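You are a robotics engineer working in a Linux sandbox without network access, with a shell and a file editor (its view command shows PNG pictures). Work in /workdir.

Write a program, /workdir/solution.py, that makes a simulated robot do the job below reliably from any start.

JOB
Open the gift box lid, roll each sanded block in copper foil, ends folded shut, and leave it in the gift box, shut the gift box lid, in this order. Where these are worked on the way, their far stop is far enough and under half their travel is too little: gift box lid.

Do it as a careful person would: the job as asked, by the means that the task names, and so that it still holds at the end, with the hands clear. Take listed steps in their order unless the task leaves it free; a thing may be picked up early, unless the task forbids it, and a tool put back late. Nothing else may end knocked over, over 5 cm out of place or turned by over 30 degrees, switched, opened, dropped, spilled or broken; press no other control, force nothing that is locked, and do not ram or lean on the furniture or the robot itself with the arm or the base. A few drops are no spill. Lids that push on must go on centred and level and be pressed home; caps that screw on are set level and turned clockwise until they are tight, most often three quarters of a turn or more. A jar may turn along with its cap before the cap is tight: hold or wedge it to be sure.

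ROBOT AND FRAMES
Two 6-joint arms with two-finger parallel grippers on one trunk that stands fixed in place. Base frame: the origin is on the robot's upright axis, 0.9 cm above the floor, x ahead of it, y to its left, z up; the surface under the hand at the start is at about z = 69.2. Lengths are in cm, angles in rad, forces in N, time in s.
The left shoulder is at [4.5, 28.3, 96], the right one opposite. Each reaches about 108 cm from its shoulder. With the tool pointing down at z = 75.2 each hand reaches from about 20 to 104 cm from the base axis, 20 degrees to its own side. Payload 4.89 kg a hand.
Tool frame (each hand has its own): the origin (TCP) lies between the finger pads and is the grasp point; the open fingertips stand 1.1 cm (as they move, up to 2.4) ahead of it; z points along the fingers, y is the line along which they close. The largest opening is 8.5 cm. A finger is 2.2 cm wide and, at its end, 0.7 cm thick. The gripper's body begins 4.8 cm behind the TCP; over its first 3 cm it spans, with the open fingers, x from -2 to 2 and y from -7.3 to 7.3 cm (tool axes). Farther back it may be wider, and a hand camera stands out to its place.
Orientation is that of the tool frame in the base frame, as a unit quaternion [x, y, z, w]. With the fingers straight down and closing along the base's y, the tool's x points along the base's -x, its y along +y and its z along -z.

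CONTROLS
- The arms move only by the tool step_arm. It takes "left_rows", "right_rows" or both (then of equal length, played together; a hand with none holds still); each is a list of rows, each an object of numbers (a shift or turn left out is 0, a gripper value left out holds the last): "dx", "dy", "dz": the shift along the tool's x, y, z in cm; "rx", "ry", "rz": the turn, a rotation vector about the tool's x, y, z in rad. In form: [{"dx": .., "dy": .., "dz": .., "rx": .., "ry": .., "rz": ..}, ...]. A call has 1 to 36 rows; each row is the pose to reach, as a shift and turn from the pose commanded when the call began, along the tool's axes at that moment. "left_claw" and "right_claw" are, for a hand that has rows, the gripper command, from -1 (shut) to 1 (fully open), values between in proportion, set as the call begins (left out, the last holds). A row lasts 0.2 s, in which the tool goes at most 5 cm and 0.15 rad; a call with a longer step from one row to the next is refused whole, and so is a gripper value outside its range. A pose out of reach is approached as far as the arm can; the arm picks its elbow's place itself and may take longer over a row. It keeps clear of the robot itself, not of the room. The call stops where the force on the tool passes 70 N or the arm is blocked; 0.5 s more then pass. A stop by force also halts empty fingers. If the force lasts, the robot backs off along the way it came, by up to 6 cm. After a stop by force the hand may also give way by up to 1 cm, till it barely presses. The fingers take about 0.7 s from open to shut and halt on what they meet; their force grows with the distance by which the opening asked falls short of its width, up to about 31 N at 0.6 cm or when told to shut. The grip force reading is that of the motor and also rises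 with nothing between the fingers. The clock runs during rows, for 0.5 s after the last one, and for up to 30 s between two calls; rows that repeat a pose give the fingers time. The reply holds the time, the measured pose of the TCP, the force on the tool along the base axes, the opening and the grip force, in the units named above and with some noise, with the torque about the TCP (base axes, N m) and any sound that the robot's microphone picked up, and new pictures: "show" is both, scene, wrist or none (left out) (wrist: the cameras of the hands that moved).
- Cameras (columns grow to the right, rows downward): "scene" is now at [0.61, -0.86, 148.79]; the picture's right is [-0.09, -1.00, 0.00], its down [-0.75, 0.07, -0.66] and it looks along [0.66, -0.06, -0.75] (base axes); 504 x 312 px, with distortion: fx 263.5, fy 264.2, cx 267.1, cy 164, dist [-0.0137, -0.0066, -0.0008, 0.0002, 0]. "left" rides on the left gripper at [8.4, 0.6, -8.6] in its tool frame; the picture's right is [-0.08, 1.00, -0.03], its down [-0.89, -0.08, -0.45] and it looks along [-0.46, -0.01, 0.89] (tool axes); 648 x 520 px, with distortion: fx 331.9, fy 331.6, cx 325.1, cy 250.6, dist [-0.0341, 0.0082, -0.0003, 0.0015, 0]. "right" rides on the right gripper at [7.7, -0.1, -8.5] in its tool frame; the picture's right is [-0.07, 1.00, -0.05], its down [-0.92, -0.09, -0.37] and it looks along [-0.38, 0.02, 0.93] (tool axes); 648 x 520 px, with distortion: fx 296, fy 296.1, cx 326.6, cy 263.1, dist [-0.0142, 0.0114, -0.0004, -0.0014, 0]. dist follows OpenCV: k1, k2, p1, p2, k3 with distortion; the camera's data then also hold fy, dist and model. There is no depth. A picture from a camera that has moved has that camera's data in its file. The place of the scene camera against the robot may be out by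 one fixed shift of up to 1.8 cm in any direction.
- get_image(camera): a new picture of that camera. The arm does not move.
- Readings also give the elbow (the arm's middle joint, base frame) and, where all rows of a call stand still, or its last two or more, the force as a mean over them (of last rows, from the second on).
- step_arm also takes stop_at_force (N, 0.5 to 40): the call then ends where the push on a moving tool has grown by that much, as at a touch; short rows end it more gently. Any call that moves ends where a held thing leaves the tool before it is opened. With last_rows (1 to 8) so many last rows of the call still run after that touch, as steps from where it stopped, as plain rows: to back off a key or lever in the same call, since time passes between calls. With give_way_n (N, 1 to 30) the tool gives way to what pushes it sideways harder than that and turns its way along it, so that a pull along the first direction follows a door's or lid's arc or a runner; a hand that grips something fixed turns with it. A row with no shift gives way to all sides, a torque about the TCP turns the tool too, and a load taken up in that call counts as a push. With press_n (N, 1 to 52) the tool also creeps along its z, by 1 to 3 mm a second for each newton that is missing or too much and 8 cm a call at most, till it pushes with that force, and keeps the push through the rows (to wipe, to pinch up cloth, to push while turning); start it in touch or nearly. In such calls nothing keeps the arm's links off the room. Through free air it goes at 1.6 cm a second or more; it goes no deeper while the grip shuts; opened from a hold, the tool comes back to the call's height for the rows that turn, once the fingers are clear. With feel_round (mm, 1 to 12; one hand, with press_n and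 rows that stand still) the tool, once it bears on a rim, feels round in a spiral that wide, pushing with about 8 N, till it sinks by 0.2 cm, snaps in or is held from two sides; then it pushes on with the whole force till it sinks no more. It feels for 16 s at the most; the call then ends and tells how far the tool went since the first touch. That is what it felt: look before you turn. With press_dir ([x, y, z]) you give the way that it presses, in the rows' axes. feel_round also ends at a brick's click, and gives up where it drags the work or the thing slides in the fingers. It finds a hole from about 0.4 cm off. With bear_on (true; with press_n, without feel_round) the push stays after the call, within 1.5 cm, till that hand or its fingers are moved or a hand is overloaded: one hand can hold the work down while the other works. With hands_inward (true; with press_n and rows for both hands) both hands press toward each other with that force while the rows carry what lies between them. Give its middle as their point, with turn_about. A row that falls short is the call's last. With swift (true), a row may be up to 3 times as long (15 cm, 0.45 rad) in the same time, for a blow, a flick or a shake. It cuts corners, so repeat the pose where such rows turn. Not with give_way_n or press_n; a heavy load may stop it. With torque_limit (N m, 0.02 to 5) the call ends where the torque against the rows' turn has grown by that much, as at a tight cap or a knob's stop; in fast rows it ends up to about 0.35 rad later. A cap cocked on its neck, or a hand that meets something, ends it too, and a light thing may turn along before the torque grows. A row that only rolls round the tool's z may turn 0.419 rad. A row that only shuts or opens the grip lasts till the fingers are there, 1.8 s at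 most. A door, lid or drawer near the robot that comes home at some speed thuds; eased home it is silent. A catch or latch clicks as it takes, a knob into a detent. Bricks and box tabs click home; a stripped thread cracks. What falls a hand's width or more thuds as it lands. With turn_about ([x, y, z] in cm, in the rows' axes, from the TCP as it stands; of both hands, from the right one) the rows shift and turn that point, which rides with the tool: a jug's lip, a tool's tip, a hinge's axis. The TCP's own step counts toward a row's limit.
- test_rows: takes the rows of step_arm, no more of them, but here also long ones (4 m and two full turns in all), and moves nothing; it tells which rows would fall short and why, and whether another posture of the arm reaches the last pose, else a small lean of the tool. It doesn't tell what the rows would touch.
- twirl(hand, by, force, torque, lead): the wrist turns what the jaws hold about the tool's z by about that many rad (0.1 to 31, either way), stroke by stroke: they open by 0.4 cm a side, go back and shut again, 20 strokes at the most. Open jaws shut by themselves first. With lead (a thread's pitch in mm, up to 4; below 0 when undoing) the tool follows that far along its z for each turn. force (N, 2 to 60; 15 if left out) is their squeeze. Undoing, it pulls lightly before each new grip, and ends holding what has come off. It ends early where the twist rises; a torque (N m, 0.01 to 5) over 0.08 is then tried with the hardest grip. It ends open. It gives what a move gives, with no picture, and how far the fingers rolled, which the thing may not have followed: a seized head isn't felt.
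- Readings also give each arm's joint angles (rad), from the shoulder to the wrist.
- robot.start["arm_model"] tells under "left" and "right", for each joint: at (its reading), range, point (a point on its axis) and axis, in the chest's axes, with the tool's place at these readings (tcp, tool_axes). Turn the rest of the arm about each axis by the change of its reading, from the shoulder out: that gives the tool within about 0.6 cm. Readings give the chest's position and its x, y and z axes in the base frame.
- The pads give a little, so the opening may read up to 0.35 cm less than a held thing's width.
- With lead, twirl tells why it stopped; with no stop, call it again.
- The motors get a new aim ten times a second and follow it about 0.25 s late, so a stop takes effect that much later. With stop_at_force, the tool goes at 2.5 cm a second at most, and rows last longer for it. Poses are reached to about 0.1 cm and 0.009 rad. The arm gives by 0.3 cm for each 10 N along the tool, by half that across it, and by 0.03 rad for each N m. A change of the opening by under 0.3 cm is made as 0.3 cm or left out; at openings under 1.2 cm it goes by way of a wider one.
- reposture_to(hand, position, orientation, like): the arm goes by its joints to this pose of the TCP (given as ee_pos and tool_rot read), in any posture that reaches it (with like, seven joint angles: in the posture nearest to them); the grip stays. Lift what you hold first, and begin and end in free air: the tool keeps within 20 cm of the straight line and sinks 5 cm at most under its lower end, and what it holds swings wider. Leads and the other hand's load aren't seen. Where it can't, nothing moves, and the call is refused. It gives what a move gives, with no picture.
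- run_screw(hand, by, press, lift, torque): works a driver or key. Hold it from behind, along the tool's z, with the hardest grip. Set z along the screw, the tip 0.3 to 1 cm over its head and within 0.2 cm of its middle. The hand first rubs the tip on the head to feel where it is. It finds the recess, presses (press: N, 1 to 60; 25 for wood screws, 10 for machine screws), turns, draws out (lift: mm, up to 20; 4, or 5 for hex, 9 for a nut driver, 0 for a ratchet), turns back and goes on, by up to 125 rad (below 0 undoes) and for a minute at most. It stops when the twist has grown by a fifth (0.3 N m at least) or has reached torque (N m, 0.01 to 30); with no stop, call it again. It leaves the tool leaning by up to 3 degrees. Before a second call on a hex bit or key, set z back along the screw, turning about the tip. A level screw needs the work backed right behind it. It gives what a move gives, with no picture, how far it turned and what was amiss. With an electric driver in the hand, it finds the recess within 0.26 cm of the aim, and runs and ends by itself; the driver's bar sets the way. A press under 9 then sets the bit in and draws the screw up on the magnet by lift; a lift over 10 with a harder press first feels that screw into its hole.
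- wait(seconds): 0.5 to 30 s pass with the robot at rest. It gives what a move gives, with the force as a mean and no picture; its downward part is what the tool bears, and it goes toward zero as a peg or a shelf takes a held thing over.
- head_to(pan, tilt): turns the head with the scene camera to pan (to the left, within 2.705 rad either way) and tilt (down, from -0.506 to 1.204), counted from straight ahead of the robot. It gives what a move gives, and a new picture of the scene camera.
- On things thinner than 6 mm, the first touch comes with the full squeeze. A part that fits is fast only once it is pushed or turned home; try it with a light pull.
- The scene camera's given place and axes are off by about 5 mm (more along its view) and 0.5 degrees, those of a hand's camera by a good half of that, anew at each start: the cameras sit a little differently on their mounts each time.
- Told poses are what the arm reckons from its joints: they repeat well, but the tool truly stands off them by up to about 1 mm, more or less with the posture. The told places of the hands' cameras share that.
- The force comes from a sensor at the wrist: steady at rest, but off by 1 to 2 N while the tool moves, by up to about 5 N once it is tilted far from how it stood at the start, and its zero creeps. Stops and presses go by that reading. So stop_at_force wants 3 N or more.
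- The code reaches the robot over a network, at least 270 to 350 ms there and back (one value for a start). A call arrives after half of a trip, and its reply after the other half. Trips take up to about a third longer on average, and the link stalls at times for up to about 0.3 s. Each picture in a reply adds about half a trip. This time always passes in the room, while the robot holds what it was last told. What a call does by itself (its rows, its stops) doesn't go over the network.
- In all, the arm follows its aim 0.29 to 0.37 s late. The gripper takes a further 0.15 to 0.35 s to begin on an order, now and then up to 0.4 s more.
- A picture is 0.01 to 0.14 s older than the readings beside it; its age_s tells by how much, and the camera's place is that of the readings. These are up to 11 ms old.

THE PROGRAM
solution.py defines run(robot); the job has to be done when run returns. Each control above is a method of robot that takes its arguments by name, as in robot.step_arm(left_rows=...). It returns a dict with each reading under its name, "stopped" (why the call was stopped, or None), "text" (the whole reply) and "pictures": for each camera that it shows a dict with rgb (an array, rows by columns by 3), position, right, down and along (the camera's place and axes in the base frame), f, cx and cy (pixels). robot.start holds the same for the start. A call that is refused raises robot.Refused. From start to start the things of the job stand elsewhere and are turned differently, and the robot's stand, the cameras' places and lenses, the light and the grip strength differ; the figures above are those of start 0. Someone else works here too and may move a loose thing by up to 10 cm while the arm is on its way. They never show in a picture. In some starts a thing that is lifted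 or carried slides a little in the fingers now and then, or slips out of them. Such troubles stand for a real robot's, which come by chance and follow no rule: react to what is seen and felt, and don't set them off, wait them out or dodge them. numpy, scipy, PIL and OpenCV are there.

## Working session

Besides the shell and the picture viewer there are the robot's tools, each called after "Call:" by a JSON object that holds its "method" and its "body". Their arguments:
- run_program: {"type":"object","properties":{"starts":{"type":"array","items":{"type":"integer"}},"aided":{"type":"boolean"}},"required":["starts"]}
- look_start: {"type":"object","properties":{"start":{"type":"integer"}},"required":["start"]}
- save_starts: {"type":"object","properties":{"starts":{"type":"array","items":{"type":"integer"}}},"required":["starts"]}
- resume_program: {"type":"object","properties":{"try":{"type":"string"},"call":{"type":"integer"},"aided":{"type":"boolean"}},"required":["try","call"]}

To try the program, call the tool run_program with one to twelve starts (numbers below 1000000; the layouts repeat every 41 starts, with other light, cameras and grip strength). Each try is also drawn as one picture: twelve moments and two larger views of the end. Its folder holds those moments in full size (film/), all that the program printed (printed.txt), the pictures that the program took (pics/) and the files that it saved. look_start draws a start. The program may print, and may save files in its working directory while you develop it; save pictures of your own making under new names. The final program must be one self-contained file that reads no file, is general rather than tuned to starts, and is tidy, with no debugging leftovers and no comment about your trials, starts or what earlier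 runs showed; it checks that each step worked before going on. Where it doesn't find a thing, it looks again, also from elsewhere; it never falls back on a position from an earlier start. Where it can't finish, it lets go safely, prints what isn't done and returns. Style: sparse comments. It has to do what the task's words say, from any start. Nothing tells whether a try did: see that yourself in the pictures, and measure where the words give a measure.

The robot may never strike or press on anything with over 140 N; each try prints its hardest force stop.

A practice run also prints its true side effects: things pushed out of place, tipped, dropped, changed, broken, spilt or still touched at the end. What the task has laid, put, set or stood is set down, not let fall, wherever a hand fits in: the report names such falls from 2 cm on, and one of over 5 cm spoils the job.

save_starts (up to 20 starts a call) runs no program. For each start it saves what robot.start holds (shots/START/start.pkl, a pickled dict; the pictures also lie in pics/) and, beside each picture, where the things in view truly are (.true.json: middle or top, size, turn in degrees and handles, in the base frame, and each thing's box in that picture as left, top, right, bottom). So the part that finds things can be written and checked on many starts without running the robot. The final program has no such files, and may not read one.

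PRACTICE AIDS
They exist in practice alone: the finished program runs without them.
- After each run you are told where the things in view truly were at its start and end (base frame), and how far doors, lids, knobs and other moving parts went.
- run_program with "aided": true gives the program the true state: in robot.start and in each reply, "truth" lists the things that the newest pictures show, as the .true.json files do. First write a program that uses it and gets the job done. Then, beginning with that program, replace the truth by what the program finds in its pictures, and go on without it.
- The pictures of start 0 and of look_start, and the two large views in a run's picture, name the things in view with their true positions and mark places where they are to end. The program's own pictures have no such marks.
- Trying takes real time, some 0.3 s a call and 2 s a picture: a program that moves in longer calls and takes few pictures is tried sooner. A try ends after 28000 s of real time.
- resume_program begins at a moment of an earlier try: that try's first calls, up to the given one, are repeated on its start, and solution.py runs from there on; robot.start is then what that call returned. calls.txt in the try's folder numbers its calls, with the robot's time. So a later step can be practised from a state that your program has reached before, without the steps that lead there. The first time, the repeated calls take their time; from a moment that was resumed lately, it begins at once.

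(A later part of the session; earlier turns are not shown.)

```bash
cd /workdir && cat src/e_main.py && cat tools/build.sh
```

```text
# ---------------------------------------------------------------- the job

def near(pose, goal, distance, angle):
    return np.hypot(*(pose.p - goal.p)[:2]) < distance and abs(wrapped(pose.yaw - goal.yaw)) < angle


@contextlib.contextmanager
def attempt(rig):
    """A step whose outcome is looked at afterwards, whatever went wrong in it."""
    try:
        yield
    except Trouble:
        rig.withdraw()


def open_box(rig, eye, box, place):
    for _ in range(7):
        with attempt(rig):
            if box.state in TIPPED:
                ahead = box.pose.to_own(place.p)[0]
                lay_down(rig, box.pose * Pose(X * ahead), ahead + HALF[0] + HEEL, box.state[0])
            elif not near(box.pose, place, 1.2, 0.13):
                carry_box(rig, box.pose, place)
            elif box.state != OPEN:
                open_lid(rig, box.pose)
        box = eye.find_box(place, box.pose)
        if box.state == OPEN and near(box.pose, place, 4, 0.35):
            return box
    raise Trouble("the lid does not open")


def make_ready(rig, eye, sheet, block, obstacles):
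    """Lays the block on the sheet, and the sheet where it can be rolled."""
    slides, expected = 0, block.pose
    for _ in range(10):
        sheet = eye.find_sheet(sheet)
        block = eye.find_block(expected, block.pose)
        expected = block.pose
        _, place = station(rig, sheet, obstacles, eye.top)
        with attempt(rig):
            if not seated(block, sheet):
                if transfer(rig, block, seat(sheet, block.size[0])):
                    expected = seat(sheet)
            elif slides < 2 and not near(sheet.pose, place, 1.2 + slides, 0.05):
                slides += 1
                slide_sheet(rig, sheet, place)
                sheet = Thing(place, sheet.size)
                expected = seat(sheet)
            else:
                return sheet, block
    raise Trouble("a block does not lie right on its sheet")


def roll_in(rig, eye, sheet, block, obstacles):
    for _ in range(3):
        sheet, block = make_ready(rig, eye, sheet, block, obstacles)
        frame = None
        with attempt(rig):
            frame = raise_flap(rig, rig.nearer(sheet.pose.p), sheet, block)
        if frame and eye.foil_at(frame * Pose(-X * (block.size[0] / 2 + 2.8)), (1.2, 16, 0)) < 0.5:
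            return Roll(rig, frame, block).wind(4)
    raise Trouble("the edge of a sheet does not come up")


def loose_parcels(box, packed):
    """Picks out the parcels in a view that are not among those packed so far."""
    slots = [slot(box.pose, number).p for number in range(packed)]
    return lambda view: [seen for seen in view.parcels() if all(seen.distance(point) > 2 for point in slots)]


def shut_ends(rig, eye, parcel, loose):
    def gapes(arm):
        beyond = parcel.pose * Pose(Y * arm.side * (parcel.size[1] / 2 + 1.6))
        return eye.foil_at(beyond, (parcel.size[0], 1, 1)) > 0.7

    for tries_left in (3, 2, 1, 0):
        seen = eye.find_foil(loose, parcel)
        # The turns of foil can lie askew, so a small shift of the outline is none of the block.
        if not near(seen.pose, parcel.pose, 1.8, 0.17):
            parcel.pose = seen.pose
        ends = rig.arms if tries_left == 3 else list(filter(gapes, rig.arms))
        if not ends:
            return
        if not tries_left:
            raise Trouble("an end of the foil stays open")
        for arm in ends:
            with attempt(rig):
                shut_end(rig, arm, parcel)


def pack(rig, eye, parcel, box, number):
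    empty = box = eye.find_box(box.pose)
    for _ in range(4):
        arrived = False
        with attempt(rig):
            arrived = transfer(rig, parcel, slot(box.pose, number))
        box = eye.find_box(box.pose)
        within = box.filled > empty.filled + 0.06
        if arrived and within:
            break
        try:
            parcel.pose = eye.find(loose_parcels(box, number), [parcel.pose.p, box.pose.p]).pose
        except Trouble:
            break
    if not within:
        raise Trouble("a parcel is not in the box")
    return box


def shut_box(rig, eye, box):
    front = box.pose.R[:, 0]
    for _ in range(6):
        pose = box.pose * level((0, 0, 0), np.pi * (box.pose.R[:, 0] @ front < 0))
        lowered, clicked = box.state != OPEN, False
        with attempt(rig):
            if lowered:
                clicked = press_lid(rig, pose)
            else:
                lower_lid(rig, pose)
        box = eye.find_box(pose)
        if lowered and box.state == SHUT or clicked and box.state == AJAR:
            return
    raise Trouble("the lid does not shut")


def run(robot):
    rig = Rig(robot)
    eye = Eye(rig)
    left_to_do = ["open the lid", "wrap the blocks and put them in the box", "shut the lid"]
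    try:
        sheets, blocks, box = eye.survey()
        jobs = wrap_order(rig, sheets, blocks, eye.top)
        box = open_box(rig, eye, box, work_place(rig, box.pose, jobs, eye.top))
        left_to_do.pop(0)
        for number, (sheet, block, _) in enumerate(jobs):
            others = [box, *(thing for job in jobs[number + 1:] for thing in job[:2])]
            parcel = roll_in(rig, eye, sheet, block, np.vstack([thing.outline() for thing in others]))
            shut_ends(rig, eye, parcel, loose_parcels(box, number))
            box = pack(rig, eye, parcel, box, number)
        left_to_do.pop(0)
        shut_box(rig, eye, box)
    except Trouble as trouble:
        print(f"Stopped: {trouble}. Not done: {'; '.join(left_to_do)}.")
    finally:
        rig.withdraw()
#!/bin/sh
cd /workdir; cat src/*.py "$@" > solution.py; python3 -m py_compile solution.py
```

```bash
cd /workdir && tools/build.sh dev/hook.py dev/spy.py dev/t_fold2.py && tail -5 solution.py && cat src/b_sight.py
```

```text
    if box.distance(place.p)>3:
        carry_box(rig,box.pose,level(place.p,box.pose.yaw+wrapped(place.yaw-box.pose.yaw,np.pi)));box=eye.find_box(place)
    sheet,block,_=jobs[0]
    parcel=roll_in(rig,eye,sheet,block,np.vstack([t.outline() for t in(box,*jobs[1][:2])]))
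    shut_ends(rig,eye,parcel,loose_parcels(box,0))
# ---------------------------------------------------------------- sight

BLOCK_SHAPE = 0.216  # width to length
BLOCK_HEIGHT = 1.8
# Box frame: origin under its middle, x toward the hinge, z up.
HALF = (6.68, 9.92)
HINGE = np.array([6.9, 0, 4.67])
LID_DEPTH, LID_LENGTH, LID_TRAVEL = 1.3, 13.7, 3.05
TAB_SIDE = 6.1
SLUMPED = 1.08  # tilt at which the box rests on its fallen lid
HEEL = 4.0      # how far the origin of a tipped box lies beyond the edge that it stands on
# The ways the box can rest, as its tilt and the lid's angle.
SHUT, AJAR, OPEN, *TIPPED = STATES = (0, 0), (0, 0.05), (0, LID_TRAVEL), (1.5, 0.04), (SLUMPED, 2.11)


class Thing:
    """A block, sheet or parcel on the table, with its long side along its own y."""

    def __init__(self, pose, size):
        self.pose, self.size = pose, np.array(size, float)

    def distance(self, point):
        return np.hypot(*(self.pose.p - point)[:2])

    def outline(self):
        s = np.linspace(-0.5, 0.5, 9)
        rim = [(a, b, 0) for a in s for b in s if max(abs(a), abs(b)) == 0.5]
        return self.pose.to_base(rim * self.size)


class Box(Thing):
    def __init__(self, pose, state, view):
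        super().__init__(pose, (2 * HALF[0], 2 * HALF[1], 2))
        self.state, self.filled = state, view.covered(self)


def grid(middle, half, step):
    s = np.arange(-half, half + step / 2, step)
    return middle + np.stack(np.meshgrid(s, s, [0], indexing="ij"), -1)[:, :, 0]


def about(point, angle):
    return Pose(point, turn(Y, angle)) * Pose(-point)


def wireframe(state):
    """Points on the lines of the clear box that show up bluish: its rims and the grooves in floor and lid."""
    def ring(x, y, z):
        along_x = [(a, b, z) for a in np.linspace(1 - x, x - 1, 9) for b in (-y, y)]
        return np.array(along_x + [(a, b, z) for a in (-x, x) for b in np.linspace(1 - y, y - 1, 14)])

    tilt, angle = state
    lid = np.vstack([ring(5.12, 8.26, 5.5), ring(6.88, 10.15, 4.85)][:2 if angle > 1 else 1])
    base = np.vstack([ring(6.77, 10.07, 4.65), ring(6.35, 9.68, 0.2), ring(5.33, 8.69, 0)])
    wires = np.vstack([base, about(HINGE, angle).to_base(lid)])
    return (wires - X * (HALF[0] - 0.35)) @ turn(Y, tilt).T - X * HEEL if tilt else wires


class View:
    """A picture of the table round a point, with its hues taken relative to the cloth."""

    def __init__(self, picture, point, shift=0.0):
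        self.picture, self.point = picture, point
        self.camera = Pose(picture["position"], np.column_stack([picture[k] for k in ("right", "down", "along")]))
        self.camera += shift
        self.drop = self.camera.p[2] - point[2]
        rgb = cv2.GaussianBlur(np.float32(picture["rgb"]), (0, 0), 0.7)
        r, g, b = np.log(rgb + 6).transpose(2, 0, 1)
        tones = np.stack([g, r - g, b - (r + g) / 2])
        burnt = cv2.GaussianBlur(np.float32(rgb.max(2) > 250), (0, 0), 1.5)
        seen = np.array([self.sample(tone, grid(point, 25, 0.7)).ravel() for tone in (*tones, burnt)])
        pale = seen[:, (seen[0] > 0) & (abs(seen[1:3]) < 0.25).all(0)]
        white = np.percentile(pale[0], 75)
        cloth = pale[:, pale[0] > white - 0.35]
        self.glare = cloth[3].mean()
        # Burnt-out parts of the picture lose the camera's colour cast.
        least, most = np.percentile(cloth[3], (15, 85))
        sound, bleached = (np.median(cloth[1:3, part], axis=1)[:, None, None]
                           for part in (cloth[3] <= least, cloth[3] >= most))
        self.light = light = g - white
        self.red, self.blue = red, blue = tones[1:] - sound * (1 - burnt) - bleached * burnt
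        self.copper = (red > 0.27) & (red > -0.45 * blue)
        self.wood = (blue < np.interp(self.drop, (30, 75), (-0.17, -0.1))) & (red < -0.42 * blue) & (light > -1.5)
        self.cloth = (abs(red) < 0.07) & (abs(blue - 0.06) < 0.14) & (light > -0.8)
        self.tint = np.where(self.cloth, blue, 0) * (1 - burnt)

    def pixels(self, points):
        own = self.camera.to_own(points)
        x, y = own[..., 0] / own[..., 2], own[..., 1] / own[..., 2]
        k1, k2, p1, p2, _ = self.picture["dist"]
        r = np.minimum(x * x + y * y, 2.5)
        gain = 1 + k1 * r + k2 * r * r + 2 * (p1 * y + p2 * x)
        return np.stack([self.picture["fy"] * (y * gain + p1 * r) + self.picture["cy"],
                         self.picture["f"] * (x * gain + p2 * r) + self.picture["cx"]])

    def sample(self, image, points):
        return ndimage.map_coordinates(np.asarray(image, np.float32), self.pixels(points), order=1)

    def things(self, mask, height, least, most):
        """The patches of a mask, as cuboids of this height, whose width and length lie within bounds."""
        drop = self.drop
        points = grid(self.point + UP * height, 0.9 * drop, drop / 350)
        plan = cv2.morphologyEx(np.uint8(self.sample(mask, points) > 0.5), cv2.MORPH_OPEN, np.ones((5, 5)))
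        found = []
        for contour in cv2.findContours(plan, cv2.RETR_EXTERNAL, cv2.CHAIN_APPROX_NONE)[0]:
            rim = points[contour[:, 0, 1], contour[:, 0, 0]]
            _, sides, angle = cv2.minAreaRect(np.float32(rim[:, :2]))
            frame = level(self.camera.p - UP * drop, wrapped(np.radians(angle) + QUARTER * (sides[0] > sides[1]), np.pi))
            own = frame.to_own(rim)[:, :2]
            # A side that faces the camera shows down to its lower edge.
            low, high = own.min(0), own.max(0)
            low, high = np.maximum(low, low * drop / (drop - height)), np.minimum(high, high * drop / (drop - height))
            if all(least < high - low) and all(high - low < most):
                found.append(Thing(frame * Pose((*(low + high) / 2, 0)), (*high - low, height)))
        return found

    def sheets(self):
        return self.things(self.copper, 0.1, (14.5, 16.5), (19.5, 21.5))

    def blocks(self):
        found = self.things(self.wood, BLOCK_HEIGHT, (1.2, 9.5), (4.8, 15.5))
        for block in found:
            width, length, _ = block.size
            sides = BLOCK_SHAPE * length, length, BLOCK_HEIGHT
            block.size[:] = sides if width > 0.88 * sides[0] else sides[::-1]
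        return found

    def parcels(self):
        return self.things(self.copper, 2.0, (1.5, 10), (8, 24))

    def covered(self, thing):
        """The share of a thing's top that shows foil."""
        return self.sample(self.copper, thing.pose.to_base(grid(UP, 0.45, 0.05) * thing.size)).mean()

    def lines(self):
        """How much each pixel looks like a line of the box."""
        lines = cv2.morphologyEx(self.tint, cv2.MORPH_TOPHAT, np.ones((13, 13)))
        lines = np.minimum((lines - np.median(lines[self.cloth])) / 0.05, 1) - 0.15
        return np.float32(lines * ndimage.binary_erosion(self.cloth, iterations=2))

    def match(self, lines, wires, yaws):
        """The level pose near the point in which the wires best lie on the lines, after how well they do."""
        step, half, middle = 0.2, 40, self.point + UP * HINGE[2]
        plan = np.pad(cv2.GaussianBlur(self.sample(lines, grid(middle, half, step)), (0, 0), 1.2), 1)
        shifts, corner, options = np.arange(-13, 13.1, 0.5), middle - self.camera.p - (half, half, 0), []
        for yaw in yaws:
            rays = level(self.point, yaw).to_base(wires) - self.camera.p
            cells = ((rays[:, :2, None] + shifts) * corner[2] / rays[:, 2:, None] - corner[:2, None]) / step
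            cells = np.clip(cells + 1.5, 0, len(plan) - 1).astype(int)
            scores = plan[cells[:, 0, :, None], cells[:, 1, None, :]].sum(0)
            options.append((scores.max(), *shifts[[*np.unravel_index(scores.argmax(), scores.shape)]], 0, yaw))

        def misfit(v):
            return 20 * v[2] ** 4 - self.sample(lines, level(self.point + v[:3], v[3]).to_base(wires)).sum()

        guess = np.array(max(options)[1:])
        simplex = [guess, *guess + np.diag((0.2, 0.2, 0.3, 0.03))]
        fit = minimize(misfit, guess, method="Nelder-Mead", tol=0.005, options={"initial_simplex": simplex})
        return -fit.fun, level(self.point + (*fit.x[:2], 0), fit.x[3])

    def tabs(self, box):
        """How clearly the lid's two tabs show at the front of a box in this pose."""
        spots = np.array(list(itertools.product([-7.15], (-6.3, -5.9, -5.5, 5.5, 5.9, 6.3), (3.4, 4, 4.6))))
        tints = [self.sample(self.tint, box.to_base(spots + Y * aside)).mean() for aside in (-1.8, 0, 1.8)]
        return tints[1] - (tints[0] + tints[2]) / 2

    def boxes(self):
        lines, yaws, fits = self.lines(), np.linspace(-QUARTER, QUARTER, 40), []
        for state, doubt in zip(STATES, (0, 0, 0, 5, 22)):
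            for turns in (yaws / 4 - 0.33, yaws / 4 + 0.33) if state in TIPPED else (yaws, yaws + np.pi):
                score, pose = self.match(lines, wireframe(state), turns)
                fits.append((score - doubt, pose, state))
        self.fits = fits
        score, pose, state = max(fits, key=lambda fit: fit[0])
        if state in (SHUT, AJAR):
            pose = max(pose, pose * level((0, 0, 0), np.pi), key=self.tabs)
        return [Box(pose, state, self)] if score > 40 else []

    def table_top(self):
        """The corners of the cloth."""
        points = grid(self.point, 65, 0.5)
        cloth = self.sample(self.cloth & (self.light > -0.45), points) > 0.9
        depth = ndimage.distance_transform_edt(ndimage.binary_fill_holes(ndimage.binary_closing(cloth, iterations=4)))
        radius = 0.7 * depth.max()
        body = points[ndimage.distance_transform_edt(depth < radius) <= radius]
        frame = level(self.point, np.radians(cv2.minAreaRect(np.float32(body[:, :2]))[2]))
        (x0, y0, _), (x1, y1, _) = np.percentile(frame.to_own(body), (0.3, 99.7), axis=0)
        return frame.to_base([(x0, y0, 0), (x1, y0, 0), (x1, y1, 0), (x0, y1, 0)])[:, :2]

    def bluish_places(self, top):
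        """Where on the table the box may be, the likeliest place first."""
        points = grid(self.point + UP * 3, 65, 0.5)
        corners = np.int32((top - points[0, 0, :2]) / 0.5)
        within = cv2.fillPoly(np.zeros(points.shape[:2], np.uint8), [corners], 1).T
        bare = (ndimage.binary_erosion(self.sample(self.cloth, points) > 0.9, iterations=3)
                & ndimage.binary_erosion(within, iterations=12))
        tint = self.sample(self.tint, points) * bare
        near, far = (ndimage.gaussian_filter(tint, size) / (ndimage.gaussian_filter(1.0 * bare, size) + 1e-6)
                     for size in (2.5, 20))
        tint = np.where(bare, near - far, 1)
        bluish = ndimage.gaussian_filter(np.minimum(ndimage.white_tophat(tint, 45), 0.1) * bare, 10)
        peaks = (bluish == ndimage.maximum_filter(bluish, 25)) & (bluish > 0)
        return list(points[peaks][np.argsort(-bluish[peaks])][:5])


def nearest(things, point, reach=np.inf):
    return sorted((thing for thing in things if thing.distance(point) < reach), key=lambda thing: thing.distance(point))


class Eye:
    def __init__(self, rig):
        self.rig = rig
        self.mount = {arm: np.zeros(3) for arm in rig.arms}
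        self.glare = dict.fromkeys(rig.arms, 0)
        self.top = None

    def picture(self, camera):
        return self.rig.robot.get_image(camera=camera)["pictures"][camera]

    def overview(self, pan=None):
        """A view from the head; given a pan, with the hands out of the way."""
        if pan is not None:
            self.rig.both(lambda arm: arm.route(Pose((42, 38 * arm.side, self.rig.table + 30), aim(-UP, -X))))
            self.rig.robot.head_to(pan=pan, tilt=0.85)
        return View(self.picture("scene"), np.array([70, 0, self.rig.table]))

    def look(self, point, distance, yaw=0.0, arms=None):
        """A view from the hand that is best placed for it and not dazzled."""
        options = []
        for arm, lean in itertools.product(arms or self.rig.arms, (0, 0.25, 0.5, 0.75, 1)):
            pose = Pose(point, turn(Y, -lean) @ turn(UP, yaw) @ aim(-UP, -X)).back(distance)
            cost = 20 * (lean + max(0, 1 - arm.room(pose))) + 0.2 * arm.goal.distance(pose)
            options.append((cost + 100 * self.glare[arm] - 0.5 * arm.side * point[1], arm, pose))
        _, arm, pose = min(options, key=lambda option: option[0])
        if arm.goal.distance(pose) > 4 or arm.opening < WIDE - 1:
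            arm.travel(pose, grip=WIDE)
        return self.view(arm, point)

    def view(self, arm, point):
        view = View(self.picture(arm.name), point, arm.pose.R @ self.mount[arm])
        self.glare[arm] = view.glare
        return view

    def on_top(self, things):
        return [thing for thing in things if inside([thing.pose.p], self.top) > 1]

    def spread(self):
        """Points from which the hands see the whole table."""
        a, b, _, d = self.top
        return [self.on_table(a + (b - a) * s + (d - a) * t) for s in (0.5, 0.22, 0.78) for t in (0.5, 0.22, 0.78)]

    def survey(self):
        """Finds the table's height and the things on it."""
        views = []
        for pan in (None, 0.0, 0.35, -0.35):
            view = self.overview(pan)
            self.top = view.table_top()
            sheets, blocks = self.on_top(view.sheets()), self.on_top(view.blocks())
            views.append((sheets, blocks, self.top, view))
            if len(sheets) == len(blocks) > 1:
                break
        sheets, blocks, self.top, view = max(views, key=lambda seen: (len(seen[0]), len(seen[1])))
        if not sheets:
            raise Trouble("the foil is not found")
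        places = view.bluish_places(self.top)
        self.feel_table(max(sheets, key=lambda sheet: sheet.pose.p[1]))
        for arm in self.rig.arms:
            self.calibrate(arm, max(sheets, key=lambda sheet: arm.side * sheet.pose.p[1]))
        rough, sheets = sheets[0], [self.find_sheet(sheet) for sheet in sheets]
        self.top += (sheets[0].pose.p - rough.pose.p)[:2]
        self.complete(sheets, blocks)
        return sheets, [self.find_block(block.pose) for block in blocks], self.find(View.boxes, places, 22)

    def complete(self, sheets, blocks):
        """Adds what the head has missed."""
        for point in self.spread():
            if len(sheets) == len(blocks) > 1:
                return
            view = self.look(point, 28)
            for known, seen in ((sheets, view.sheets()), (blocks, view.blocks())):
                known += [thing for thing in self.on_top(seen) if not nearest(known, thing.pose.p, 5)]
        if not blocks:
            raise Trouble("the blocks are not found")

    def feel_table(self, sheet):
        arm = self.rig.nearer(sheet.pose.p)
        arm.travel(fingertip(sheet.pose.p + UP * 3, leaning(arm.side, 0)), grip=0)
        if not arm.touch(-UP, 6):
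            raise Trouble("the table is not met")
        self.rig.table = arm.pose.p[2] - tip() + 0.05

    def on_table(self, point):
        return np.array([*point[:2], self.rig.table])

    def calibrate(self, arm, sheet):
        """Finds where a hand's camera truly sits, from views of one sheet that have to agree."""
        middle = self.on_table(sheet.pose.p)
        rows = [np.eye(5, 6) * 0.05]
        for yaw, aside in ((-arm.side * QUARTER, 0), (0, 6 * arm.side), (0, -6 * arm.side)):
            view = self.look(middle + sheet.pose.R[:, 1] * aside, 21, sheet.pose.yaw + yaw, [arm])
            for seen in nearest(view.sheets(), middle, 8):
                middle = seen.pose.p if len(rows) == 1 else middle
                ray = seen.pose.p - view.camera.p
                effect = np.c_[np.eye(2), -ray[:2] / ray[2]] @ arm.pose.R
                rows.append(np.c_[effect, np.eye(2), (middle - seen.pose.p)[:2]])
        rows = np.vstack(rows)
        mount = np.linalg.lstsq(rows[:, :5], rows[:, 5], rcond=None)[0][:3]
        if np.linalg.norm(mount) < 1.8:
            self.mount[arm] = mount

    def lookouts(self, kind, places):
        """The places close up, then from higher up and from the sides, then what the head sees, then all over."""
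        for rise, aside in ((0, 0), (12, 0), (4, 9), (4, -9)):
            yield from ((place + Y * aside, rise) for place in places[:None if not rise else 1])
        view = self.overview(0.0)
        if kind is View.boxes:
            yield from ((place, 4) for place in (*view.bluish_places(self.top), *self.spread()))
        else:
            yield from ((thing.pose.p, 0) for thing in nearest(self.on_top(kind(view)), places[0]))

    def find(self, kind, places, distance=18):
        """Searches till a thing of this kind is seen close up and in the middle of the view."""
        for point, rise in self.lookouts(kind, places):
            for _ in range(3):
                seen = nearest(kind(self.look(self.on_table(point), distance + rise)), point, 13)
                if not seen:
                    break
                if not rise and seen[0].distance(point) < 4.5:
                    return seen[0]
                point, rise = seen[0].pose.p, 0
        raise Trouble("a thing is not found any more")

    def find_box(self, *poses):
        return self.find(View.boxes, [pose.p for pose in poses], 22)

    def find_block(self, *poses):
        return self.find(View.blocks, [pose.p for pose in poses])

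    def find_sheet(self, sheet):
        return self.find_foil(View.sheets, sheet)

    def find_foil(self, kind, foil):
        """Foil that touches other foil has no outline of its own; it then only has to cover its place."""
        def seen(view):
            found = kind(view)
            return [foil] if not nearest(found, foil.pose.p, 13) and view.covered(foil) > 0.9 else found

        return self.find(seen, [foil.pose.p])

    def foil_at(self, pose, size):
        return self.look(self.on_table(pose.p), 18).covered(Thing(pose, size))

    def bare_end(self, arm, parcel):
        """The share of the block's end that shows wood to a hand that looks along the parcel."""
        end = parcel.pose * Pose(Y * arm.side * parcel.size[1] / 2)
        arm.move(end * Pose((0, 4.5 * arm.side, 5), leaning(arm.side, 0.6)), grip=WIDE)
        view = self.view(arm, end.p)
        face = grid(Y / 2, 0.45, 0.03)[..., [0, 2, 1]] * parcel.size
        return view.sample(view.wood, end.to_base(face)).mean()
```

```bash
cd /workdir && cat src/a_motion.py dev/hook.py dev/spy.py tools/insp.py tools/sum.sh
```

```text
"""Opens the gift box, rolls each block in a sheet of foil, packs it and shuts the box."""
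import contextlib
import itertools

import cv2
import numpy as np
from scipy import ndimage
from scipy.optimize import minimize
from scipy.spatial.transform import Rotation

X, Y, UP = np.eye(3)
QUARTER = np.pi / 2
WIDE = 8.5
PAD = np.array([1.1, 0.5])  # half section of the shut fingertips
CLEAR = 13.0                # travel height over the table


class Trouble(Exception):
    """A step did not work."""


# ---------------------------------------------------------------- geometry

def unit(v):
    return np.asarray(v, float) / np.linalg.norm(v)


def turn(axis, angle):
    return Rotation.from_rotvec(np.asarray(axis, float) * angle).as_matrix()


def wrapped(angle, period=2 * np.pi):
    return (angle + period / 2) % period - period / 2


def heading(v):
    return np.arctan2(v[1], v[0])


def steps(first, last, count):
    return np.linspace(first, last, count + 1)[1:]


class Pose:
    def __init__(self, p=(0, 0, 0), R=np.eye(3)):
        self.p, self.R = np.array(p, float), R

    def __mul__(self, other):
        return Pose(self.p + self.R @ other.p, self.R @ other.R)

    def __add__(self, shift):
        return Pose(self.p + shift, self.R)

    def inverse(self):
        return Pose(-self.p @ self.R, self.R.T)

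    def to_base(self, points):
        return np.asarray(points) @ self.R.T + self.p

    def to_own(self, points):
        return (np.asarray(points) - self.p) @ self.R

    def back(self, distance):
        return self + self.R[:, 2] * -distance

    def toward(self, other, share):
        twist = Rotation.from_matrix(self.R.T @ other.R).as_rotvec()
        return Pose(self.p + (other.p - self.p) * share, self.R @ turn(twist, share))

    def distance(self, other):
        return np.linalg.norm(self.p - other.p) + 10 * Rotation.from_matrix(self.R.T @ other.R).magnitude()

    @property
    def yaw(self):
        return heading(self.R[:, 0])


def level(p, yaw):
    return Pose(p, turn(UP, yaw))


def aim(along, camera):
    """Tool axes with the fingers along one direction and the camera toward another."""
    z = unit(along)
    x = unit(camera - z * (camera @ z))
    return np.column_stack([x, np.cross(z, x), z])


def leaning(side, outward, forward=0.0):
    """Tool axes with the camera toward +-y, tilted out to that side and then forward."""
    return turn(Y, forward) @ aim(-UP - Y * side * np.tan(outward), Y * side)


def tip(opening=0.0):
    """How far the fingertips stand ahead of the TCP."""
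    return np.sqrt(5.75 ** 2 - (opening / 2 - 0.55) ** 2) - 3.3


def fingertip(point, R, facing=-UP):
    """Pose in which the shut fingertips meet a surface at this point."""
    corner = PAD * np.clip(20 * (facing @ R)[:2], -1, 1)
    return Pose(point - R @ [*corner, tip()], R)


def outside(points, pose, low, high):
    """Least level distance of points from a rectangle, negative within it."""
    own = pose.to_own(points)[..., :2]
    over = np.maximum(np.subtract(low, own), own - high)
    return (np.linalg.norm(np.maximum(over, 0), axis=-1) + np.minimum(over.max(-1), 0)).min()


def inside(points, polygon):
    """Least level distance of points from a polygon's rim, negative outside it."""
    return min(cv2.pointPolygonTest(np.float32(polygon), (float(x), float(y)), True) for x, y, _ in points)


# ---------------------------------------------------------------- arms

class Arm:
    def __init__(self, rig, name, side):
        self.rig, self.name, self.side = rig, name, side
        start = rig.robot.start
        model = start["arm_model"][name]
        joints, across = np.array(model["point"]), unit(model["axis"][1])
        links = np.linalg.norm(np.cross(np.diff(joints[[1, 3, 4]], axis=0), across), axis=1)
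        hand = model["tcp"] - joints[5]
        self.shoulder = joints[0] + start["chest position"]
        self.offset = (joints[5] - joints[0]) @ across
        self.length = links.sum()
        self.wrist = abs(hand @ model["axis"][5])
        self.hand = hand @ model["tool_axes"][2]
        self.read(start)
        self.goal, self.grip = self.pose, WIDE

    def read(self, reply):
        axes = Rotation.from_quat(reply[self.name + "_tool_rot"]).as_matrix()
        self.pose = Pose(reply[self.name + "_ee_pos"], axes)
        self.force = np.array(reply[self.name + "_force"])
        self.opening = reply[self.name + "_gripper_width"]
        self.squeeze = reply[self.name + "_grip_force"]
        self.loaded = self.squeeze > 2 and self.opening > 1.2

    def posture(self, pose):
        """Wrist roll at this pose, and the least room left to any limit (about cm)."""
        centre = pose.back(self.hand).p - self.shoulder
        swing = heading(centre) - np.arcsin(np.clip(self.offset / np.hypot(*centre[:2]), -1, 1))
        across = np.array([-np.sin(swing), np.cos(swing), 0])
        link = np.cross(pose.R[:, 2], across)
        forearm_end = centre - unit(link) * self.wrist - across * self.offset
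        roll = np.arctan2(link @ pose.R[:, 1], -link @ pose.R[:, 0])
        height = min(centre[2], forearm_end[2]) + self.shoulder[2] - self.rig.table
        off_body = min(np.hypot(*centre[:2]) - 27, max(forearm_end[0] - 15, forearm_end[2] + 7))
        return roll, min(self.length - 0.5 - np.linalg.norm(forearm_end), 2 * (height - 7.5), off_body,
                         30 * (3.0 - abs(roll)), 30 * (np.linalg.norm(link) - 0.3))

    def room(self, *poses):
        return min(self.posture(pose)[1] for pose in poses)

    def swing(self, first, last):
        """Poses from one to another that keep the wrist roll within its range."""
        roll = self.posture(last)[0] - self.posture(first)[0]
        unrolled = last * level((0, 0, 0), -roll)
        return [first.toward(unrolled, s) * level((0, 0, 0), roll * s) for s in steps(0, 1, 4)]

    def above(self, pose, height):
        """The pose raised to a height over the table, or as near to it as the arm gets."""
        rise = max(0, self.rig.table + height - pose.p[2])
        while rise > 2 and self.room(pose + UP * rise) < min(0, self.room(pose)):
            rise -= 2
        return pose + UP * rise

    def route(self, target, height=CLEAR):
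        """Up, across at a safe height and more slowly down to the target."""
        first, last = self.above(self.goal, height), self.above(target, height)
        sinking = steps(0, 1, int(last.distance(target) / 3) + 1)
        return [first, *self.swing(first, last), *(last.toward(target, s) for s in sinking)]

    def rows(self, way, speed):
        """Splits a way into rows. A number in it stands for so many rows at rest."""
        poses = [self.goal]
        for target in way:
            last = poses[-1]
            if isinstance(target, int):
                poses += [last] * target
                continue
            angle = Rotation.from_matrix(last.R.T @ target.R).magnitude()
            count = int(np.ceil(max(np.linalg.norm(target.p - last.p) / speed, angle / 0.14) - 1e-3))
            poses += [last.toward(target, s) for s in steps(0, 1, count)]
        return poses[1:] or poses

    def move(self, *way, grip=None, **options):
        return self.rig.move({self: way}, {self: grip}, **options)

    def travel(self, target, height=CLEAR, grip=None):
        """Goes to the target while the other arm makes way."""
        other = self.rig.other(self)
        ways = {self: self.route(target, height)}
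        limit = max(other.side * pose.p[1] for pose in (target, target.back(self.hand))) + 24
        nearest = min(other.side * pose.p[1] for pose in (other.goal, other.goal.back(self.hand)))
        if nearest < limit - 1:
            spot = np.clip(other.goal.p[0], 48, 60), other.side * max(limit, 22), self.rig.table + height + 4
            ways[other] = other.route(Pose(spot, leaning(other.side, 0)), height)
            ways[self].insert(1, min(int((limit - nearest) / 3), 8))
        self.rig.move(ways, {self: grip})

    def touch(self, direction, depth, force=3.0):
        """Creeps along a direction and tells whether something was met."""
        return bool(self.move(self.goal + direction * depth, speed=0.12, stop_at_force=force))

    def clasp(self, width):
        """Closes bit by bit till it holds lightly, since foil does not bear a hard grip."""
        for grip in np.arange(width - 0.3, 0.9, -0.32):
            self.move(grip=grip)
            if self.squeeze > 6:
                break

    def press(self, force):
        self.move(8, press_n=force, bear_on=True, press_dir=(-UP @ self.goal.R).tolist())

    def ease_off(self):
        self.move(self.goal + UP * 6, speed=0.8)
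        self.goal = self.pose


class Rig:
    def __init__(self, robot):
        self.robot = robot
        self.table = 69.5
        self.clicks = 0
        self.arms = self.left, self.right = Arm(self, "left", 1), Arm(self, "right", -1)

    def other(self, arm):
        return self.right if arm is self.left else self.left

    def nearer(self, point):
        return self.left if point[1] > 0 else self.right

    def move(self, ways, grips={}, speed=4.5, **options):
        """Plays the arms' ways together. Returns the reason of a stop that was asked for."""
        poses = {arm: arm.rows(way, speed) for arm, way in ways.items()}
        count = max(map(len, poses.values()))
        poses = {arm: way + way[-1:] * (count - len(way)) for arm, way in poses.items()}
        done = halts = 0
        while done < count:
            parts = {arm: way[done:done + 36] for arm, way in poses.items()}
            stopped = self.step(parts, grips, options)
            if not stopped:
                done += 36
            elif "left the tool" in stopped and halts < 4:
                # Foil that slips off a finger ends the call too; the grip is checked later on.
                halts += 1
                done += int(np.argmin(sum(np.array([pose.distance(arm.goal) for pose in part])
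                                          for arm, part in parts.items())))
                self.move({arm: [way[done]] for arm, way in poses.items()}, grips, speed)
            elif "stop_at_force" in options and "limit" not in stopped:
                return stopped
            else:
                raise Trouble(stopped)
        return None

    def step(self, parts, grips, options):
        call = dict(options)
        for arm, part in parts.items():
            own = [arm.goal.inverse() * pose for pose in part]
            values = [[*pose.p, *Rotation.from_matrix(pose.R).as_rotvec()] for pose in own]
            call[arm.name + "_rows"] = [dict(zip(("dx", "dy", "dz", "rx", "ry", "rz"), map(float, row)))
                                        for row in values]
            if grips.get(arm) is not None:
                arm.grip = grips[arm]
                call[arm.name + "_claw"] = float(np.clip(2 * arm.grip / WIDE - 1, -1, 1))
        try:
            reply = self.robot.step_arm(**call)
        except self.robot.Refused as refusal:
            raise Trouble(str(refusal)) from refusal
        for arm in self.arms:
            arm.read(reply)
        self.clicks += "click" in reply["text"]
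        short = [arm for arm, part in parts.items()
                 if arm.name + " hand out of reach" in reply["text"] and arm.pose.distance(part[-1]) > 1.5]
        for arm, part in parts.items():
            # Rows are relative, so the reckoned goal is drawn to the reading after each long free move.
            free = arm.goal.distance(part[-1]) > 5 and np.linalg.norm(arm.force) < 7
            arm.goal = part[-1].toward(arm.pose, 1 if reply["stopped"] or arm in short else 0.7 * free)
        if short and not reply["stopped"]:
            raise Trouble("a pose is out of reach")
        return reply["stopped"]

    def both(self, way_of, grip=None, **options):
        return self.move({arm: way_of(arm) for arm in self.arms}, dict.fromkeys(self.arms, grip), **options)

    def withdraw(self):
        """Sets down what the hands hold, lets go and lifts them clear."""
        for arm in self.arms:
            with contextlib.suppress(Trouble):
                if arm.loaded:
                    arm.move(arm.goal + UP * (self.table + tip() - arm.goal.p[2]), speed=0.4, stop_at_force=6)
            with contextlib.suppress(Trouble):
                free = arm.goal.back(3)
                arm.move(3, free, arm.above(free, 20), speed=2.5, grip=arm.opening + 1.2 * (arm.opening > 0.1))


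# ================= dev hooks
import builtins, os, re, time
def log(*a):
    with open('log.txt','a') as f: builtins.print(*a,file=f)
np.set_printoptions(precision=2,suppress=True,linewidth=200)
START=int((re.findall(r'start(\d+)',os.getcwd()) or [0])[0])
TRUTH={}
def truth(r,name,key='centre'):
    T=r.get('truth') or []
    if isinstance(T,dict): T=T.get('things',T)
    out=[]
    for t in T:
        if t['name']==name and key in t and all(t[key]!=o[key] for o in out): out.append(t)
    return out
class Spy:
    def __init__(s,robot): s._r=robot;s.start=robot.start;s.Refused=robot.Refused;s.last=robot.start;s.n=0
    def __getattr__(s,name):
        def call(**kw):
            import sys
            r=getattr(s._r,name)(**kw);s.last=r;s.n+=1
            f=sys._getframe(1)
            while f.f_back and f.f_code.co_name in('step','move','both','touch','press','ease_off','<lambda>','travel','_st','mv'): f=f.f_back
            o=f"{s.n} [{r.get('time_s',0):.0f}] {f.f_code.co_name}"
            for h in('left','right'):
                if h+'_rows' in kw: o+=f" {h[0].upper()}{len(kw[h+'_rows'])} p{np.array(r[h+'_ee_pos'])} f{np.round(r[h+'_force'],0)} w{r[h+'_gripper_width']} g{r[h+'_grip_force']:.0f}"
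            lid=truth(r,'gift box lid')
            if lid and LIDLOG: o+=f" lid {lid[0]['now']} pv{lid[0]['pivot']}"
            x=[re.sub(r'stopped in row (\d+).*as much as was asked.*',r'touch\1',l)[:150] for l in r['text'].split('\n') if l and (not l.startswith(('left','right','chest','head','time','pic','truth')) or 'reach' in l) and name=='step_arm']
            log(re.sub(' +',' ',o).replace('[ ','[').replace('. ',' ').replace('.]',']'),*x)
            return r
        return call
LIDLOG=True
SN=[0]
def snap(robot,cam,tag=''):
    r=robot.get_image(camera=cam); SN[0]+=1
    cv2.imwrite(f's{SN[0]:02d}_{tag}.png',r['pictures'][cam]['rgb'][...,::-1]);return r
def true_box(r,table=None):
    lid=truth(r,'gift box lid')[0];pv=np.array(lid['pivot']);f=unit(np.cross(UP,lid['axis']))
    p=pv+f*6.9;p[2]=pv[2]-4.67 if table is None else table
    return level(p,heading(-f))
def true_sheets(r,table):
    o=[]
    for t in truth(r,'copper foil sheet'):
        c=np.array(t['own_corners'])
        if t['lies_open']>.9: o.append(Thing(level([*c.mean(0)[:2],table],heading(c[3]-c[0]+c[2]-c[1])),(17,19,0)))
    return o
def true_blocks(r,table):
    return [Thing(level([*t['centre'][:2],table],np.radians(t['yaw'])-QUARTER),(t['size'][1],t['size'][0],t['size'][2])) for t in truth(r,'sanded block')]
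_ti=Trouble.__init__
def _t(s,*a): log('RAISE',*a);_ti(s,*a)
Trouble.__init__=_t
_step=Rig.step
def _st(s,parts,grips,options):
    r=_step(s,parts,grips,options)
    if DEVLOG: log('   dev',*[f"{a.name[0]}{a.pose.p-p[-1].p}{np.round(Rotation.from_matrix(a.pose.R@p[-1].R.T).as_rotvec()*1000)}" for a,p in parts.items()],'w',s.left.opening,s.right.opening)
    return r
Rig.step=_st;DEVLOG=False
# ================= spy on the real Eye (works aided or not)
import pickle
LIDLOG=False
_run=run
def run(robot):
    try: _run(Spy(robot))
    except Exception:
        import traceback;log('RAISE CRASH',traceback.format_exc())
_look=Eye.look
def look(s,point,distance,yaw=0.0,arms=None):
    import sys
    f=sys._getframe(1);names=[]
    while f: names.append(f.f_code.co_name);f=f.f_back
    tag='cal' if arms else 'box' if distance in(22,26,34) and distance!=22 or distance==22 and 'find_block' not in names and 'find_foil' not in names else 'block' if 'find_block' in names else 'sheet' if 'find_sheet' in names else 'flap' if 'foil_at' in names else 'tube'
    v=_look(s,point,distance,yaw,arms);r=s.rig.robot.last;name=list(r['pictures'])[0];arm=getattr(s.rig,name);SN[0]+=1
    cv2.imwrite(f's{SN[0]:02d}_{tag}.png',v.picture['rgb'][...,::-1]);s.r=r;s.v=v;s.tag=f'{tag}{SN[0]}{name[0]}'
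    pickle.dump(({k:x for k,x in v.picture.items() if k!='rgb'},r.get('truth'),name,arm.pose.p,arm.pose.R,s.rig.table),open(f's{SN[0]:02d}_{tag}.pkl','wb'))
    return v
Eye.look=look
_find=Eye.find
def find(s,kind,places,distance=18):
    t=_find(s,kind,places,distance);r=s.r;tb=s.rig.table;x=''
    if isinstance(t,Box): x=f'st{STATES.index(t.state)} sc{max(a[0] for a in s.v.fits):.0f} f{t.filled:.2f}'
    elif s.tag.startswith('tube'): x=f'{np.round(t.size[:2],1)}'
    e=''
    if r.get('truth'):
        try:
            T=[true_box(r,tb)] if isinstance(t,Box) else [u.pose for u in(true_sheets if t.size[0]>10 else true_blocks)(r,tb)]
            u=min(T,key=lambda u:t.distance(u.p));e=np.r_[u.to_own(t.pose.p)[:2],10*wrapped(t.pose.yaw-u.yaw,np.pi*(1+isinstance(t,Box)))]
            e=f'ERR{np.round(e,1)}' if abs(e).max()>.25 else ''
            if isinstance(t,Box): x+=f" lid{truth(r,'gift box lid')[0]['now']}"
        except Exception: e='?'
    d=t.distance(places[0])
    log('SEE' if x or e or d>1 and SN[0]>13 else 'see',s.tag,f'off{d:.1f}' if d>.6 else '',x,e);return t
Eye.find=find
_cal=Eye.calibrate
def calibrate(s,arm,sheet):
    _cal(s,arm,sheet);log('cal',s.mount[arm],'table',round(s.rig.table,2),'glare',round(s.glare[arm],2))
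Eye.calibrate=calibrate
_fa=Eye.foil_at
def foil_at(s,*a):
    c=_fa(s,*a);log('SEE flap',round(float(c),2));return c
Eye.foil_at=foil_at
# insp.py NNN starts per_row : end views
import sys,glob,pickle,cv2,numpy as np
rows=[]
for s in sys.argv[2].split(','):
    r=[]
    for f in sorted(glob.glob(f'/workdir/runs/{sys.argv[1]}_start{s}/s*.pk')):
        c,pt,*_=pickle.load(open(f,'rb'));q=(pt-c['position'])@np.column_stack([c[k] for k in('right','down','along')]);k=c['f']/q[2]
        u,v=c['cx']+q[0]*k,c['cy']+q[1]*k;W,S=(360,20) if 'under' in f else (150,26)
        im=cv2.warpAffine(cv2.imread(f[:-2]+'png'),np.float32([[S/k,0,W/2-u*S/k],[0,S/k,75-v*S/k]]),(W,150),flags=cv2.INTER_CUBIC)
        r.append(np.uint8(255*(im/np.percentile(im,99)).clip(0,1)**.55))
    im=np.hstack(r+[np.zeros((150,6,3),np.uint8)]);cv2.putText(im,s,(2,14),0,.5,(255,0,0));rows.append(im)
n=int(sys.argv[3]);W=max(r.shape[1] for r in rows);rows=[np.pad(r,((0,4),(0,W-r.shape[1]),(0,0))) for r in rows];rows+=[rows[0]*0]*(-len(rows)%n)
cv2.imwrite('/tmp/m.png',np.vstack([np.hstack(rows[i:i+n]) for i in range(0,len(rows),n)]))
#!/bin/sh
for d in /workdir/runs/$1_*; do s=${d##*start}; echo "== $s (L$((s%41))) $(tail -1 $d/log.txt | cut -d' ' -f1,2)"; awk '/^[0-9]+ \[/{n=$1} /SEE|RAISE|stopped|thud|reach/{if($1=="RAISE")print "RAISE@" n substr($0,6,60); else print}' $d/log.txt | sed 's/SEE //; s/  */ /g; s/\[ /[/g; s/ \]/]/g; s/ $//; s/ [LR][0-9]* p\[.*\(stopped\|heard\)/ \1/' | cut -c1-110 | tr '\n' ';'; echo; done
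```

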